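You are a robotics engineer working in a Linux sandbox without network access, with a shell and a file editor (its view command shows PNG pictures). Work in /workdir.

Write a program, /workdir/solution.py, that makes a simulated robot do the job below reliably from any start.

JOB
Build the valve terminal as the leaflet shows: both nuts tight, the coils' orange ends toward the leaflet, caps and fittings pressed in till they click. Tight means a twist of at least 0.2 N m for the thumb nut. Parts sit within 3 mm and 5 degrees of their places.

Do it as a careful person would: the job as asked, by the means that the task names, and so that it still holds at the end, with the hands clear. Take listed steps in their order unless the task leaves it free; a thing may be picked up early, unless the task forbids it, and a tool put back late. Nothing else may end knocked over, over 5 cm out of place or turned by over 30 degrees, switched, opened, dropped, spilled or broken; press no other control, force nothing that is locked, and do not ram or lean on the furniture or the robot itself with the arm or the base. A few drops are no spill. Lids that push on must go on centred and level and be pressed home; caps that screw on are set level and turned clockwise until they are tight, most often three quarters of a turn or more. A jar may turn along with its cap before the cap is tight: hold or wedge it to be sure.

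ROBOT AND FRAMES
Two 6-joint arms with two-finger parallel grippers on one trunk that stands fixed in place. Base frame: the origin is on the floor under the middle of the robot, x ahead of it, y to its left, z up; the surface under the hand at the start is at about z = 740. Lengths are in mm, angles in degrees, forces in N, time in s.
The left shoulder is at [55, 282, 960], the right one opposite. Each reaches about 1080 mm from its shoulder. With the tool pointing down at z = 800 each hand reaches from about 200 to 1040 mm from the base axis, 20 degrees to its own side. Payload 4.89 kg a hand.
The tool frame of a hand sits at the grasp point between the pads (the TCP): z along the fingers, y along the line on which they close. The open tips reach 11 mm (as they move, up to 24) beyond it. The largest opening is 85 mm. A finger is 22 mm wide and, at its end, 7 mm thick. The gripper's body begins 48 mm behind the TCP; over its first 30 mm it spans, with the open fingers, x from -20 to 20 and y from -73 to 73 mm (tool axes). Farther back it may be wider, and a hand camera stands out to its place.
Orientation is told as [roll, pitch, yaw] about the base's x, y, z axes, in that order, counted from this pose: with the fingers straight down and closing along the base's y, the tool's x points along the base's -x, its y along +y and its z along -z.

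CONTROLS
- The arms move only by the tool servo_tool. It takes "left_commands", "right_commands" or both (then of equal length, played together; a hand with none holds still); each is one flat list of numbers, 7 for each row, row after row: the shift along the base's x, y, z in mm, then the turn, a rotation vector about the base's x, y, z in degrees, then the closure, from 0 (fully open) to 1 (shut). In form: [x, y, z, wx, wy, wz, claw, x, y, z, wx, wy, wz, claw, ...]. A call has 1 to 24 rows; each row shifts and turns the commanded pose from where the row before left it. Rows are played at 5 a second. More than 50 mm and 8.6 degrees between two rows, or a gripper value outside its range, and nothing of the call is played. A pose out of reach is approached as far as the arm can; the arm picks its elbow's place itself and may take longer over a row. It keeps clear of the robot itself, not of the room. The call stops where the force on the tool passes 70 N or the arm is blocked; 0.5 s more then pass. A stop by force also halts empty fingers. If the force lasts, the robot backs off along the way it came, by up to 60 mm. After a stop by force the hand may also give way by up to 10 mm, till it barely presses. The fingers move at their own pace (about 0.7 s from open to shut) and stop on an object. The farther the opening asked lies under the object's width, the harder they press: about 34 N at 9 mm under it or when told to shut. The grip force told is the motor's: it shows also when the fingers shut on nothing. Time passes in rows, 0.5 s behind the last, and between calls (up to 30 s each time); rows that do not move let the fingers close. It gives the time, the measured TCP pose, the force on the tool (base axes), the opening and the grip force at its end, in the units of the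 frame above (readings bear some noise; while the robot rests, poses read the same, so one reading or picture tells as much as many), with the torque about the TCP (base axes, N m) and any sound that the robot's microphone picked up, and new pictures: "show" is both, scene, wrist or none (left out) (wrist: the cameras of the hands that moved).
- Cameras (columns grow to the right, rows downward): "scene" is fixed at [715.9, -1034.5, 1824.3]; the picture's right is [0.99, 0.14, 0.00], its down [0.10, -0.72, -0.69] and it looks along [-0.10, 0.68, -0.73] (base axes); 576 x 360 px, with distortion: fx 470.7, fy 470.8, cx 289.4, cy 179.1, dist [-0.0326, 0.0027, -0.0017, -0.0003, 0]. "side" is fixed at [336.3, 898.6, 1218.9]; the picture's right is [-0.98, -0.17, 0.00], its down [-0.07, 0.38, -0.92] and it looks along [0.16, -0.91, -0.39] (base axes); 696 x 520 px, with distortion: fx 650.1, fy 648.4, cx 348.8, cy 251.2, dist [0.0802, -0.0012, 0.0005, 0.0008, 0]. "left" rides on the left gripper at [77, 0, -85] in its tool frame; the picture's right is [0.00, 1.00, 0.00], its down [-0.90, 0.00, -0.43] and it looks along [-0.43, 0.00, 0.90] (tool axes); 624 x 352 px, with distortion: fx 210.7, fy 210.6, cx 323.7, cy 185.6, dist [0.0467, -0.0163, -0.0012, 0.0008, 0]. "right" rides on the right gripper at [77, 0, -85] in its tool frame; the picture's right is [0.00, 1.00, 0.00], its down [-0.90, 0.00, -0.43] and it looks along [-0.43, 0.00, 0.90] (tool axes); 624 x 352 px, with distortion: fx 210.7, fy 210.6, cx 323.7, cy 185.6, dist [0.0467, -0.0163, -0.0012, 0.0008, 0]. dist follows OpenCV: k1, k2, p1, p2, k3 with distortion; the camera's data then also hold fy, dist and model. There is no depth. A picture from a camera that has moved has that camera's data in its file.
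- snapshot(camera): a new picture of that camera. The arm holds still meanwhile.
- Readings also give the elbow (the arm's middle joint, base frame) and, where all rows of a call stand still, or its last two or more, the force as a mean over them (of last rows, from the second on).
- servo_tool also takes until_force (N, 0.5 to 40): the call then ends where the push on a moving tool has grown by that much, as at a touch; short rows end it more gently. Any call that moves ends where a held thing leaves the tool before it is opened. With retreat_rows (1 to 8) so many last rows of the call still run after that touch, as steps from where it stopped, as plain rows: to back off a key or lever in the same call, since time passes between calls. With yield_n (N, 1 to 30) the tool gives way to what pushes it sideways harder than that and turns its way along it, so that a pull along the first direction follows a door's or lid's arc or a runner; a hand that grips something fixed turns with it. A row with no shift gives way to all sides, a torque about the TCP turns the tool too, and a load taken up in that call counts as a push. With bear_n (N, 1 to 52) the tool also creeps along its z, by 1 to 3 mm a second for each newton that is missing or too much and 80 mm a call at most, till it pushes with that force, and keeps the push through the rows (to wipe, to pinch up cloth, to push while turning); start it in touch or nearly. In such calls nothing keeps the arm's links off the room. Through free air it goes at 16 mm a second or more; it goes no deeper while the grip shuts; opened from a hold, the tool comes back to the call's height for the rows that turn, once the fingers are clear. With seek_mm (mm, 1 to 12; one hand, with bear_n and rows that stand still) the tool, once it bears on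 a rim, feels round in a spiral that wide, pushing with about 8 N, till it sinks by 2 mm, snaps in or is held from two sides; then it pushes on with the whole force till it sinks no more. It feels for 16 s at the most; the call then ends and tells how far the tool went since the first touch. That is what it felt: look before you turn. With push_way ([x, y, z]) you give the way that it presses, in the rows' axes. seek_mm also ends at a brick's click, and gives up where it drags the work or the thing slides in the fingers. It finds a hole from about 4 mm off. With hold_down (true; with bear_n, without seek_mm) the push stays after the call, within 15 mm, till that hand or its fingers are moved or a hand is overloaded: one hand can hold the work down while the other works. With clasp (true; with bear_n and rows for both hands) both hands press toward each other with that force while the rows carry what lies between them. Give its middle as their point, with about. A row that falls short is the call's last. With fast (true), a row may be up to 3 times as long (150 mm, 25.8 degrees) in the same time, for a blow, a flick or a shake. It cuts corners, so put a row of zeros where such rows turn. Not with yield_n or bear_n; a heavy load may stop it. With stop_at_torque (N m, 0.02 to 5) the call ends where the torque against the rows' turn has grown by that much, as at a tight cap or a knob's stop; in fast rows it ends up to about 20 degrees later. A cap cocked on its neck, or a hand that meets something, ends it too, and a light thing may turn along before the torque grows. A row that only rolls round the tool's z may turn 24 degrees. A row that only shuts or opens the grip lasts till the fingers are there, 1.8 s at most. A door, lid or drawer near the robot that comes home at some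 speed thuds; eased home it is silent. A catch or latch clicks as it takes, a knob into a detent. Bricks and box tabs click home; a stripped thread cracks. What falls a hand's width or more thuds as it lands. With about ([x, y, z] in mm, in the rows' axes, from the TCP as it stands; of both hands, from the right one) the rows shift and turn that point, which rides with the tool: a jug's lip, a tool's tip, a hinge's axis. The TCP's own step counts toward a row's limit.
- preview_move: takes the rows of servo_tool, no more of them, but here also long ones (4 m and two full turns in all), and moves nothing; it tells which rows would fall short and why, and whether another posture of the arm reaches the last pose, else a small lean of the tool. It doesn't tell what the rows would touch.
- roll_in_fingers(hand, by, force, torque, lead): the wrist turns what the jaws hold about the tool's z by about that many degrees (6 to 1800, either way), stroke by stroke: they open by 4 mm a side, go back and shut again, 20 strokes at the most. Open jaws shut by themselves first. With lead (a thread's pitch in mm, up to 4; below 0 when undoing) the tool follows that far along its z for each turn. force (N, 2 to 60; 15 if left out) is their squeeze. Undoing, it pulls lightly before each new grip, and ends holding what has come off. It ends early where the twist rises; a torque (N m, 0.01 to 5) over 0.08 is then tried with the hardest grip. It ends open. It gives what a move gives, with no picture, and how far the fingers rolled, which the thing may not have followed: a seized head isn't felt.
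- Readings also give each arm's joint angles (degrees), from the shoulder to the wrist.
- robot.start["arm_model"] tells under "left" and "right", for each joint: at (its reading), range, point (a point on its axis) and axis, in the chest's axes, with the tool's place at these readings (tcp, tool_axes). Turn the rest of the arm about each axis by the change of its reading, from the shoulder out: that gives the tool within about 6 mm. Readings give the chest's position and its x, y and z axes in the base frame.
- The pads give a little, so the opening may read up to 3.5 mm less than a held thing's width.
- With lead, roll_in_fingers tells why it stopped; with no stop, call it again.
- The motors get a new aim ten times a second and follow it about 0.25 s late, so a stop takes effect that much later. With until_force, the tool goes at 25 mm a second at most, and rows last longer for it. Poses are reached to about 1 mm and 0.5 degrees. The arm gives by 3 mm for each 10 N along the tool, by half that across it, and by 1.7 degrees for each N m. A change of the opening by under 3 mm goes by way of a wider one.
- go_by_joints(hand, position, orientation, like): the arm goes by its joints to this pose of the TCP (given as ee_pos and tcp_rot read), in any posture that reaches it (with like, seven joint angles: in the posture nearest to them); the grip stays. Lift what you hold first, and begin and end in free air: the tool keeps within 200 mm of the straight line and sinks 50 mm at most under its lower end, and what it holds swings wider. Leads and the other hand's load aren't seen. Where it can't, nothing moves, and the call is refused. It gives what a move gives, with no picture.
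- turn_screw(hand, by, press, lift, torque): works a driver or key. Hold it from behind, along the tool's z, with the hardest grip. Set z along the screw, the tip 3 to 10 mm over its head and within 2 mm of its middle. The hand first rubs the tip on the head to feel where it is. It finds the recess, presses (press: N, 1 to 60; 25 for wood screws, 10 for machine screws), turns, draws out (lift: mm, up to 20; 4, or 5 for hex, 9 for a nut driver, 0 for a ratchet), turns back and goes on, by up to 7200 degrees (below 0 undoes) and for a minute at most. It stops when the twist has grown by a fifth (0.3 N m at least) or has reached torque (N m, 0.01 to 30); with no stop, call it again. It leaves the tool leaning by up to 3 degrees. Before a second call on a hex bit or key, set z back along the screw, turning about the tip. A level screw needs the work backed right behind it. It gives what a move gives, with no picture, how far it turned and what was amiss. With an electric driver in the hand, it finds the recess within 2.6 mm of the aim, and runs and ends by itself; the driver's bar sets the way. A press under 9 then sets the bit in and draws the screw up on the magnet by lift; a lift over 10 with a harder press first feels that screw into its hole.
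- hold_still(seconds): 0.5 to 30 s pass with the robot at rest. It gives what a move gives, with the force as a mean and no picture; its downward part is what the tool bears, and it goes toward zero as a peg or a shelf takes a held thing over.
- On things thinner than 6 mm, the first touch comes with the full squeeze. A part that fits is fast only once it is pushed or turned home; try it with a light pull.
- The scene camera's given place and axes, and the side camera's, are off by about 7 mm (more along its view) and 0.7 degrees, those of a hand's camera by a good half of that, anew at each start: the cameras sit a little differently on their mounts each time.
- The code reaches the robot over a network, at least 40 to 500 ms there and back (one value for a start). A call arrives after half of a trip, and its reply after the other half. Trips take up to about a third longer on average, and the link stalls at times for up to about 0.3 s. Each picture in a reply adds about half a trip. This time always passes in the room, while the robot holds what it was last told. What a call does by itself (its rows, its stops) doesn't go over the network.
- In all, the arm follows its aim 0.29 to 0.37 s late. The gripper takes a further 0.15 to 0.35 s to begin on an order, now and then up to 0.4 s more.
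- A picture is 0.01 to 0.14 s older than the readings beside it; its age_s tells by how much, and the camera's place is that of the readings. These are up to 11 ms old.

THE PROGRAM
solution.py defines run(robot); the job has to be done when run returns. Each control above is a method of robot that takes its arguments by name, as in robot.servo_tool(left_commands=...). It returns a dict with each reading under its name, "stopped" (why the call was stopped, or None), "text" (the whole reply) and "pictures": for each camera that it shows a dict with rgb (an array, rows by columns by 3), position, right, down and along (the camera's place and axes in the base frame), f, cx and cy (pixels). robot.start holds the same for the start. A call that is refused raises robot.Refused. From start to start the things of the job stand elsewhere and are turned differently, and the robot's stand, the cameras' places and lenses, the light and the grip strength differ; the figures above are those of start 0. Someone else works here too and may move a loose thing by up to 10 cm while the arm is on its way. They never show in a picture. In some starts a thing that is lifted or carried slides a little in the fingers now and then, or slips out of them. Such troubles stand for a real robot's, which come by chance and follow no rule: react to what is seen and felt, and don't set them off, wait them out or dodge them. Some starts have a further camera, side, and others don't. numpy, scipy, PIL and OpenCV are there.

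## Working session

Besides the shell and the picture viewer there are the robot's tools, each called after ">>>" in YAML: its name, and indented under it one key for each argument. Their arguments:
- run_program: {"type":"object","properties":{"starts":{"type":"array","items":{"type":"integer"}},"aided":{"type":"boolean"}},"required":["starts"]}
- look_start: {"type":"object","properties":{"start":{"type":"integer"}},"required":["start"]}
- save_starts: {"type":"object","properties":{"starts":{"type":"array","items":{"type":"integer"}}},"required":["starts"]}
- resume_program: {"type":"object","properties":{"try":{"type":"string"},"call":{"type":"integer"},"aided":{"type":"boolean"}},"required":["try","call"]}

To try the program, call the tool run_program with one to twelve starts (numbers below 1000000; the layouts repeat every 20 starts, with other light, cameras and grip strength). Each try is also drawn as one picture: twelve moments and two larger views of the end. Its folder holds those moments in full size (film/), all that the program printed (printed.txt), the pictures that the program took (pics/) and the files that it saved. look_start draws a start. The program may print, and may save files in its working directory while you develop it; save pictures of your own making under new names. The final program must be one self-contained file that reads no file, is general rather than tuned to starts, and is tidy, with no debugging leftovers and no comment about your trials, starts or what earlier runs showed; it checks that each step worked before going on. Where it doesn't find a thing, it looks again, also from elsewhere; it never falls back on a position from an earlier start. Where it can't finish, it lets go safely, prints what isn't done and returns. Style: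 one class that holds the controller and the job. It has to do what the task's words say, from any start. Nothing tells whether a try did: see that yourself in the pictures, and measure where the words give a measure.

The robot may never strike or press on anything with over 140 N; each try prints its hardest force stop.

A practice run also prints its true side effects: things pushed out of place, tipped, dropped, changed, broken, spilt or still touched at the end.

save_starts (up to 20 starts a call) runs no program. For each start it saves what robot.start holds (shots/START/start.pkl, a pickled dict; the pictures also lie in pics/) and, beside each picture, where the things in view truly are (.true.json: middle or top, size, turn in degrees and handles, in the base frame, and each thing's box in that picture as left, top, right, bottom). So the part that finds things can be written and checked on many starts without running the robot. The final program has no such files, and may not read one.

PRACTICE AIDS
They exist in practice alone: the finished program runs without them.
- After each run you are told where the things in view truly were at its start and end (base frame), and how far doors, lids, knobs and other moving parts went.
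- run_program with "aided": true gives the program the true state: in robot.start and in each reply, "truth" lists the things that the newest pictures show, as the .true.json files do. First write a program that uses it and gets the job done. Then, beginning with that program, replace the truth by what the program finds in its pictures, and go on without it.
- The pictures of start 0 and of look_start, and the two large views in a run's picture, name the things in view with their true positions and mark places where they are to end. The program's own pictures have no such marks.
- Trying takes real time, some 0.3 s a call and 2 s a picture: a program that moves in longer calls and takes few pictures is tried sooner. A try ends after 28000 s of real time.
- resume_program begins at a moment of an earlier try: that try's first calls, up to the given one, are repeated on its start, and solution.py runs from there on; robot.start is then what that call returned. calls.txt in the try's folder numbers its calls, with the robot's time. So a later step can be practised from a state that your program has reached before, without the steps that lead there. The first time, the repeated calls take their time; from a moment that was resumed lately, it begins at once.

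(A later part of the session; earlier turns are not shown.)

>>> resume_program:
  try: "007_start0"
  call: 74

```text
start 0: the program ran to its end; ended at 429 s after 197 calls; force stops 0; side effects: none; picture: runs/009_start0/film.png
truly, at the start (base frame, mm): blue solenoid valve middle [582.0, 278.0, 776.0], turned -90.0 degrees; solenoid coil middle [579.0, -382.0, 757.0], turned -171.0 degrees; white solenoid valve middle [382.0, 173.0, 772.0], turned 15.0 degrees; solenoid coil middle [538.0, -471.0, 753.0], turned 66.0 degrees; white solenoid valve middle [700.0, 246.0, 776.0], turned 103.0 degrees; solenoid coil middle [384.0, -253.0, 753.0], turned 72.0 degrees; blue solenoid valve middle [521.0, 390.0, 772.0], turned 39.0 degrees; solenoid coil middle [446.0, -486.0, 753.0], turned -146.0 degrees; clamp bar middle [619.0, -81.0, 745.0], turned -84.0 degrees; red coil cap middle [633.0, 92.0, 747.0], turned -11.0 degrees; red coil cap middle [633.0, 138.0, 747.0], turned 161.0 degrees; red coil cap middle [428.0, -189.0, 747.0], turned -126.0 degrees; red coil cap middle [433.0, -35.0, 747.0], turned -33.0 degrees; thumb nut middle [636.0, -249.0, 747.0], turned -180.0 degrees; thumb nut middle [728.0, -226.0, 751.0], turned -147.0 degrees; exhaust silencer middle [786.0, -371.0, 765.0], turned -48.0 degrees
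truly, at the end (base frame, mm): blue solenoid valve middle [542.0, 15.0, 796.0], turned -90.0 degrees; solenoid coil middle [579.0, -382.0, 757.0], turned -171.0 degrees; white solenoid valve middle [542.0, -85.0, 796.0], turned -90.0 degrees; solenoid coil middle [538.0, -471.0, 753.0], turned 66.0 degrees; white solenoid valve middle [542.0, -35.0, 796.0], turned -90.0 degrees; solenoid coil middle [581.0, 14.0, 805.0], turned -90.0 degrees; blue solenoid valve middle [542.0, -135.0, 796.0], turned -90.0 degrees; solenoid coil middle [581.0, -34.0, 805.0], turned -90.0 degrees; clamp bar middle [536.0, -60.0, 797.0], turned -90.0 degrees; red coil cap middle [633.0, 92.0, 747.0], turned -11.0 degrees; red coil cap middle [633.0, 138.0, 747.0], turned 161.0 degrees; red coil cap middle [574.0, 15.0, 825.0], turned -126.0 degrees; red coil cap middle [574.0, -34.0, 825.0], turned -35.0 degrees; thumb nut middle [636.0, -249.0, 747.0], turned -180.0 degrees; thumb nut middle [729.0, -226.0, 751.0], turned -147.0 degrees; exhaust silencer middle [572.0, 96.0, 775.0], turned -48.0 degrees
stopped in row 5 (right hand): the force on the tool changed by as much as was asked; the commanded pose now lies on the row's line, as far along as the tool got"]
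    push part err [ 0.9  0.3 11.5] |  r t=382.3 [518.4, -217.8, 801.9] [0.0, 0.0, 0.1] e [-0.1  0.2  0.8] F [-1.0, -0.8, 1.9] T [-0.05, 0.02, -0.01] w 17.9 34.2 
    push part err [ 0.9  0.  10. ] |  r t=383.8 [518.2, -218.2, 800.4] [0.1, -0.3, 0.1] e [-0.3 -0.2  1.3] F [2.7, -0.9, 3.9] T [0.01, -0.11, 0.0] w 17.9 34.2 
    push part err [1.2 0.1 7.6] |  r t=385.2 [518.5, -218.1, 798.0] [0.1, -0.3, 0.1] e [ 0.  -0.1  0.9] F [2.7, -0.1, 2.9] T [0.01, -0.13, -0.02] w 17.9 33.6 
    push part err [1.  0.3 6.8] |  r t=386.6 [518.3, -217.9, 797.2] [0.1, -0.3, 0.1] e [-0.2  0.1  2.1] F [3.1, 0.3, 4.8] T [-0.01, -0.08, -0.01] w 17.9 33.8 
    push part err [0.9 0.2 5.5] |  r t=388.1 [518.4, -218.0, 795.9] [0.1, -0.1, 0.1] e [-0.1  0.   2.8] F [0.4, -0.8, 8.0] T [-0.02, 0.03, -0.01] w 17.9 33.9 
   fit [-0.13 -0.51  0.   -0.   -0.    0.76] med 0.24
gauge r t=405.3 [858.9, -345.9, 794.5] [0.0, 0.2, 0.9] e [ 0.  -0.2  0.1] F [0.5, 0.1, 0.8] T [0.02, 0.01, 0.03] w 39.2 33.1 
   fit [ 0.29  0.13  0.01 -0.02 -0.01  0.  ] med 0.30
    hover part err [ 0.2  0.2 18.9] |  r t=412.9 [572.3, -217.9, 822.4] [0.0, 0.0, -0.1] e [0. 0. 0.] F [0.3, 0.2, -0.3] T [0.03, 0.01, 0.01] w 39.2 33.3 
    down part err [0.1 0.4 0.8] |  r t=415.4 [572.2, -218.2, 804.3] [0.5, 0.0, -0.2] e [0. 0. 0.] F [1.4, 0.7, -1.4] T [0.26, -0.01, -0.06] w 39.2 33.3 ['heard: snap', "stopped in row 9 (right hand): the force on the tool changed by as much as was asked; the commanded pose now lies on the row's line, as far along as the tool got"]
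    push part err [0.2 0.4 0.8] |  r t=416.8 [572.2, -218.3, 804.3] [0.6, -0.1, -0.2] e [ 0.  -0.1  2. ] F [0.7, 3.3, 1.2] T [0.24, 0.02, -0.07] w 39.2 33.8 
    push part err [0.2 0.5 0.8] |  r t=418.3 [572.1, -218.3, 804.3] [0.7, -0.2, -0.2] e [-0.1 -0.1  4. ] F [0.7, 2.7, 5.9] T [0.29, 0.09, -0.08] w 39.2 33.7 
    push part err [0.2 0.5 0.8] |  r t=419.8 [572.1, -218.3, 804.3] [0.7, -0.2, -0.2] e [-0.1 -0.1  6. ] F [-1.4, 2.6, 11.4] T [0.24, 0.05, -0.09] w 39.2 33.6 
    push part err [0.2 0.5 0.8] |  r t=421.2 [572.1, -218.3, 804.3] [0.7, -0.2, -0.2] e [-0.1 -0.1  8. ] F [-2.8, 2.0, 16.4] T [0.29, 0.09, -0.03] w 39.2 33.9 
    push part err [0.3 0.4 0.7] |  r t=422.6 [572.1, -218.3, 804.2] [0.6, -0.3, -0.2] e [-0.1 -0.1  9.9] F [-2.9, 1.7, 20.6] T [0.22, 0.14, -0.06] w 39.2 34.0 
338.60310101509094
```

```bash
cd /workdir; sed -e 's/"stopped in row.*got"/TOUCH/' -e 's/ e \[[^]]*\]//' runs/009_start0/printed.txt | cut -c1-250
```

```text
    down part err [ 0.1 -1.3 -0.2] |  l t=130.0 [619.3, -82.1, 773.8] [-0.3, 0.1, 6.1] F [-0.1, 0.0, 0.6] T [-0.03, -0.03, -0.01] w 0.0 24.9 [TOUCH]
drag l t=133.5 [648.1, -82.6, 773.9] [-0.3, 0.1, 6.1] F [-3.5, 0.2, 8.4] T [0.02, 0.04, -0.04] w 0.0 23.6 
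   fit [ 2.87 -0.99 -0.    0.    0.    0.83] med 0.21
   fit [-0.01  0.   -0.    0.    0.   -0.  ] med 0.21
   fit [ 0.   -0.01 -0.    0.    0.   -0.  ] med 0.20
[[  0.99  -0.12   0.   647.95]
 [  0.12   0.99  -0.   -81.69]
 [ -0.     0.     1.   740.  ]
 [  0.     0.     0.     1.  ]]
    down part err [ 0.6  0.8 -1.3] |  l t=151.0 [648.4, -80.8, 764.7] [0.0, 0.0, -83.1] F [-0.9, 0.5, 0.0] T [-0.01, -0.03, 0.02] w 25.0 0.1 
bar l t=152.4 [648.3, -80.8, 764.6] [0.0, 0.0, -83.1] F [-1.0, 0.5, 2.3] T [0.16, -0.03, 0.04] w 17.9 33.9 
 l t=156.8 [647.3, -81.1, 897.9] [0.0, 0.0, -83.1] F [0.0, -0.3, -1.2] T [-0.01, -0.04, 0.01] w 17.9 34.3 
   fit [-0.21 -0.   -0.19 -0.33 -0.   -0.07] med 0.21
   fit [ 0.44 -0.   -0.21 -0.01 -0.   -0.07] med 0.21
    hover part err [ 0.  -0.9 28.8] |  l t=165.5 [535.4, -60.2, 846.0] [0.0, 0.3, -90.0] F [0.2, -0.1, -0.8] T [0.01, 0.03, -0.02] w 17.9 33.6 
    down part err [-0.7 -0.5  3.4] |  l t=168.8 [534.7, -59.5, 820.6] [0.0, -0.3, -90.0] F [0.0, 0.1, 1.1] T [0.07, -0.02, 0.01] w 17.9 33.2 [TOUCH]
    seek part err [ 0.8 -0.1 -0.8] |  l t=175.5 [536.5, -59.4, 816.4] [-0.7, 0.2, -89.4] F [-1.3, 0.9, 0.4] T [-0.07, 0.03, -0.13] w 17.9 33.6 ['the left tool went since the first touch: [1.6, 0.1, -4.2]', 'stopped in row 3 (left hand): it sank and b
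   fit [-0.34 -0.27 -0.    0.   -0.    0.15] med 0.19
coil r t=196.2 [390.8, -254.8, 773.7] [-0.1, 0.2, 162.4] F [0.0, 0.6, 0.1] T [-0.01, 0.04, -0.01] w 23.9 33.6 
   fit [ 0.31  0.13  0.02 -0.    0.01  0.01] med 0.41
    hover part err [ 0.6 -0.8 39.4] |  r t=209.7 [573.8, 14.1, 865.5] [-0.1, -0.1, -0.1] F [0.6, 0.1, -1.0] T [-0.02, 0.0, -0.03] w 23.9 33.6 
    down part err [ 1.2  0.1 -0.3] |  r t=214.2 [574.4, 15.0, 825.8] [-0.1, -0.1, -0.1] F [0.4, 0.5, 1.3] T [0.04, 0.01, -0.02] w 23.9 34.2 [TOUCH]
   fit [ 0.04 -0.07 -0.    0.   -0.   -0.23] med 0.30
coil r t=230.8 [443.0, -480.2, 774.0] [0.0, 0.0, -56.4] F [0.6, 0.1, -0.1] T [0.01, -0.02, -0.02] w 24.0 33.8 
   fit [ 0.36 -0.07  0.   -0.   -0.    0.02] med 0.51
    hover part err [-0.5  0.1 39.4] |  r t=241.0 [573.1, -34.8, 865.7] [0.0, 0.2, -0.2] F [-0.3, -0.1, -1.2] T [-0.03, -0.01, 0.05] w 24.0 33.9 
    down part err [ 0.4  0.8 -0.1] |  r t=245.3 [573.8, -33.8, 826.2] [-0.5, 0.0, 0.3] F [0.5, -0.1, 1.6] T [0.0, 0.01, -0.02] w 24.0 34.0 [TOUCH]
   fit [-0.22 -0.46  0.    0.   -0.    0.14] med 0.38
cap r t=260.2 [427.4, -189.8, 766.8] [-0.2, -0.1, -0.1] F [0.5, -0.3, 0.4] T [0.03, 0.01, 0.02] w 18.8 34.1 
   fit [-0.22  0.35 -0.01  0.   -0.   -0.  ] med 0.41
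    hover part err [ 0.8 -0.2 13. ] |  r t=270.6 [574.8, 14.4, 858.0] [0.1, 0.1, -0.1] F [0.0, -0.9, 0.3] T [0.02, 0.0, -0.03] w 18.8 34.3 
    down part err [-0.3 -0.2  0.3] |  r t=272.9 [573.7, 14.4, 845.3] [0.2, 0.0, -0.1] F [0.3, 1.1, -0.9] T [0.0, -0.02, 0.04] w 18.8 33.6 ['heard: snap', TOUCH]
    push part err [-0.3 -0.   0.2] |  r t=274.3 [573.7, 14.6, 845.2] [0.1, 0.0, -0.1] F [-0.5, -0.1, 4.9] T [-0.06, -0.05, -0.04] w 18.8 34.6 
    push part err [-0.2  0.1  0.2] |  r t=275.8 [573.8, 14.7, 845.2] [0.1, 0.0, -0.1] F [-0.7, -1.2, 9.1] T [-0.07, 0.03, 0.04] w 18.8 34.2 
    push part err [-0.1  0.2  0.2] |  r t=277.2 [573.8, 14.8, 845.2] [0.0, -0.1, 0.3] F [-2.6, -2.1, 13.3] T [-0.08, 0.08, 0.01] w 18.8 33.6 
    push part err [0.  0.3 0.2] |  r t=278.6 [573.9, 14.9, 845.2] [0.0, -0.2, 0.3] F [-3.8, -2.4, 17.3] T [-0.09, 0.12, 0.01] w 18.8 33.5 
    push part err [0.2 0.4 0.2] |  r t=280.1 [574.1, 15.0, 845.2] [0.0, -0.2, 0.3] F [-4.2, -2.5, 18.8] T [-0.07, 0.11, 0.01] w 18.8 34.0 
   fit [-0.5   0.11  0.   -0.   -0.   -0.27] med 0.33
cap r t=296.2 [432.9, -34.0, 767.2] [-0.3, 0.2, 0.1] F [0.0, 0.7, -0.1] T [0.0, 0.0, 0.0] w 17.9 34.2 
   fit [-0.16  0.17 -0.02 -0.   -0.   -0.  ] med 0.40
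    hover part err [ 0.4  0.1 13.3] |  r t=304.9 [575.0, -35.2, 858.9] [0.3, 0.1, 0.1] F [-0.6, -0.2, -0.2] T [-0.01, -0.01, 0.0] w 17.9 34.3 
    down part err [-0.   0.5  0.1] |  r t=307.4 [574.6, -34.8, 845.7] [0.2, 0.1, 0.1] F [0.0, -0.1, 0.1] T [-0.06, 0.01, -0.01] w 17.9 34.1 ['heard: snap', TOUCH]
    push part err [-0.   0.6 -0. ] |  r t=308.8 [574.6, -34.7, 845.6] [0.2, 0.1, 0.1] F [-0.7, 0.7, 5.1] T [-0.08, 0.04, 0.02] w 17.9 34.1 
    push part err [-0.   0.6 -0. ] |  r t=310.2 [574.6, -34.6, 845.6] [0.1, 0.1, 0.1] F [-1.0, -1.3, 9.1] T [-0.11, 0.08, 0.0] w 17.9 33.6 
    push part err [ 0.1  0.8 -0.1] |  r t=311.7 [574.7, -34.5, 845.5] [0.2, 0.1, 0.1] F [-1.5, -1.3, 13.3] T [-0.15, 0.09, 0.06] w 17.9 33.8 
    push part err [ 0.1  0.9 -0.1] |  r t=313.1 [574.7, -34.4, 845.5] [0.2, 0.0, 0.2] F [-4.1, -2.1, 17.3] T [-0.1, 0.1, 0.0] w 17.9 33.5 
    push part err [ 0.2  0.8 -0.2] |  r t=314.6 [574.8, -34.6, 845.4] [0.4, 0.0, 0.2] F [-4.2, -0.4, 22.1] T [0.01, 0.13, 0.01] w 17.9 33.4 
   fit [ 0.71 -0.54  0.    0.   -0.   -0.1 ] med 0.40
sil r t=331.4 [785.5, -371.2, 790.1] [0.2, -0.4, -0.2] F [-0.4, -0.8, 0.3] T [-0.01, 0.0, -0.01] w 15.4 33.7 
   fit [-0.03 -0.18 -0.03 -0.01 -0.01  0.  ] med 0.37
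    hover part err [-0.1  0.2 19.4] |  r t=340.9 [571.0, 96.3, 818.6] [0.1, 0.2, 0.1] F [-0.4, 0.6, 0.0] T [-0.01, 0.02, 0.01] w 15.4 33.5 
    down part err [0.4 0.1 0.8] |  r t=343.5 [571.6, 96.2, 800.0] [0.1, 0.3, 0.1] F [-1.4, -1.7, -0.6] T [-0.02, 0.01, -0.01] w 15.4 33.8 ['heard: snap', TOUCH]
    push part err [0.5 0.1 0.8] |  r t=344.9 [571.7, 96.2, 800.0] [0.1, 0.3, 0.1] F [-2.7, -1.9, 1.9] T [0.0, 0.05, -0.03] w 15.4 33.4 
    push part err [0.5 0.2 0.8] |  r t=346.3 [571.6, 96.3, 800.0] [0.1, 0.2, 0.1] F [-2.2, -4.5, 4.5] T [-0.03, 0.08, 0.05] w 15.4 33.8 
    push part err [0.5 0.1 0.8] |  r t=347.8 [571.6, 96.3, 800.0] [0.0, 0.2, 0.1] F [-2.4, -5.9, 8.7] T [-0.12, 0.08, -0.02] w 15.4 33.7 
    push part err [0.5 0.  0.7] |  r t=349.2 [571.5, 96.1, 799.9] [0.1, 0.1, 0.1] F [-3.4, -2.7, 12.5] T [-0.04, 0.1, -0.01] w 15.4 34.2 
    push part err [0.4 0.  0.7] |  r t=350.7 [571.4, 96.1, 799.9] [0.1, 0.1, 0.1] F [-4.7, -4.0, 16.8] T [-0.09, 0.07, 0.02] w 15.4 33.5 
   fit [ 0.42 -0.09 -0.    0.   -0.   -0.11] med 0.45
green r t=368.7 [867.1, -437.7, 781.2] [0.3, -0.3, 0.1] F [0.1, 0.1, 0.0] T [-0.02, 0.01, -0.01] w 17.9 33.8 
   fit [ 0.46  0.14  0.01 -0.   -0.    0.  ] med 0.37
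    hover part err [ 0.1 -0.  19.7] |  r t=379.1 [517.7, -218.3, 810.1] [0.2, 0.1, 0.1] F [-0.2, 0.3, -0.4] T [0.0, 0.03, 0.02] w 17.9 33.6 
    down part err [ 1.   0.2 12.7] |  r t=380.9 [518.5, -218.0, 803.1] [0.1, 0.0, 0.1] F [0.5, -1.0, -0.5] T [-0.02, 0.0, 0.04] w 17.9 33.5 [TOUCH]
    push part err [ 0.9  0.3 11.5] |  r t=382.3 [518.4, -217.8, 801.9] [0.0, 0.0, 0.1] F [-1.0, -0.8, 1.9] T [-0.05, 0.02, -0.01] w 17.9 34.2 
    push part err [ 0.9  0.  10. ] |  r t=383.8 [518.2, -218.2, 800.4] [0.1, -0.3, 0.1] F [2.7, -0.9, 3.9] T [0.01, -0.11, 0.0] w 17.9 34.2 
    push part err [1.2 0.1 7.6] |  r t=385.2 [518.5, -218.1, 798.0] [0.1, -0.3, 0.1] F [2.7, -0.1, 2.9] T [0.01, -0.13, -0.02] w 17.9 33.6 
    push part err [1.  0.3 6.8] |  r t=386.6 [518.3, -217.9, 797.2] [0.1, -0.3, 0.1] F [3.1, 0.3, 4.8] T [-0.01, -0.08, -0.01] w 17.9 33.8 
    push part err [0.9 0.2 5.5] |  r t=388.1 [518.4, -218.0, 795.9] [0.1, -0.1, 0.1] F [0.4, -0.8, 8.0] T [-0.02, 0.03, -0.01] w 17.9 33.9 
   fit [-0.13 -0.51  0.   -0.   -0.    0.76] med 0.24
gauge r t=405.3 [858.9, -345.9, 794.5] [0.0, 0.2, 0.9] F [0.5, 0.1, 0.8] T [0.02, 0.01, 0.03] w 39.2 33.1 
   fit [ 0.29  0.13  0.01 -0.02 -0.01  0.  ] med 0.30
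    hover part err [ 0.2  0.2 18.9] |  r t=412.9 [572.3, -217.9, 822.4] [0.0, 0.0, -0.1] F [0.3, 0.2, -0.3] T [0.03, 0.01, 0.01] w 39.2 33.3 
    down part err [0.1 0.4 0.8] |  r t=415.4 [572.2, -218.2, 804.3] [0.5, 0.0, -0.2] F [1.4, 0.7, -1.4] T [0.26, -0.01, -0.06] w 39.2 33.3 ['heard: snap', TOUCH]
    push part err [0.2 0.4 0.8] |  r t=416.8 [572.2, -218.3, 804.3] [0.6, -0.1, -0.2] F [0.7, 3.3, 1.2] T [0.24, 0.02, -0.07] w 39.2 33.8 
    push part err [0.2 0.5 0.8] |  r t=418.3 [572.1, -218.3, 804.3] [0.7, -0.2, -0.2] F [0.7, 2.7, 5.9] T [0.29, 0.09, -0.08] w 39.2 33.7 
    push part err [0.2 0.5 0.8] |  r t=419.8 [572.1, -218.3, 804.3] [0.7, -0.2, -0.2] F [-1.4, 2.6, 11.4] T [0.24, 0.05, -0.09] w 39.2 33.6 
    push part err [0.2 0.5 0.8] |  r t=421.2 [572.1, -218.3, 804.3] [0.7, -0.2, -0.2] F [-2.8, 2.0, 16.4] T [0.29, 0.09, -0.03] w 39.2 33.9 
    push part err [0.3 0.4 0.7] |  r t=422.6 [572.1, -218.3, 804.2] [0.6, -0.3, -0.2] F [-2.9, 1.7, 20.6] T [0.22, 0.14, -0.06] w 39.2 34.0 
338.60310101509094
```

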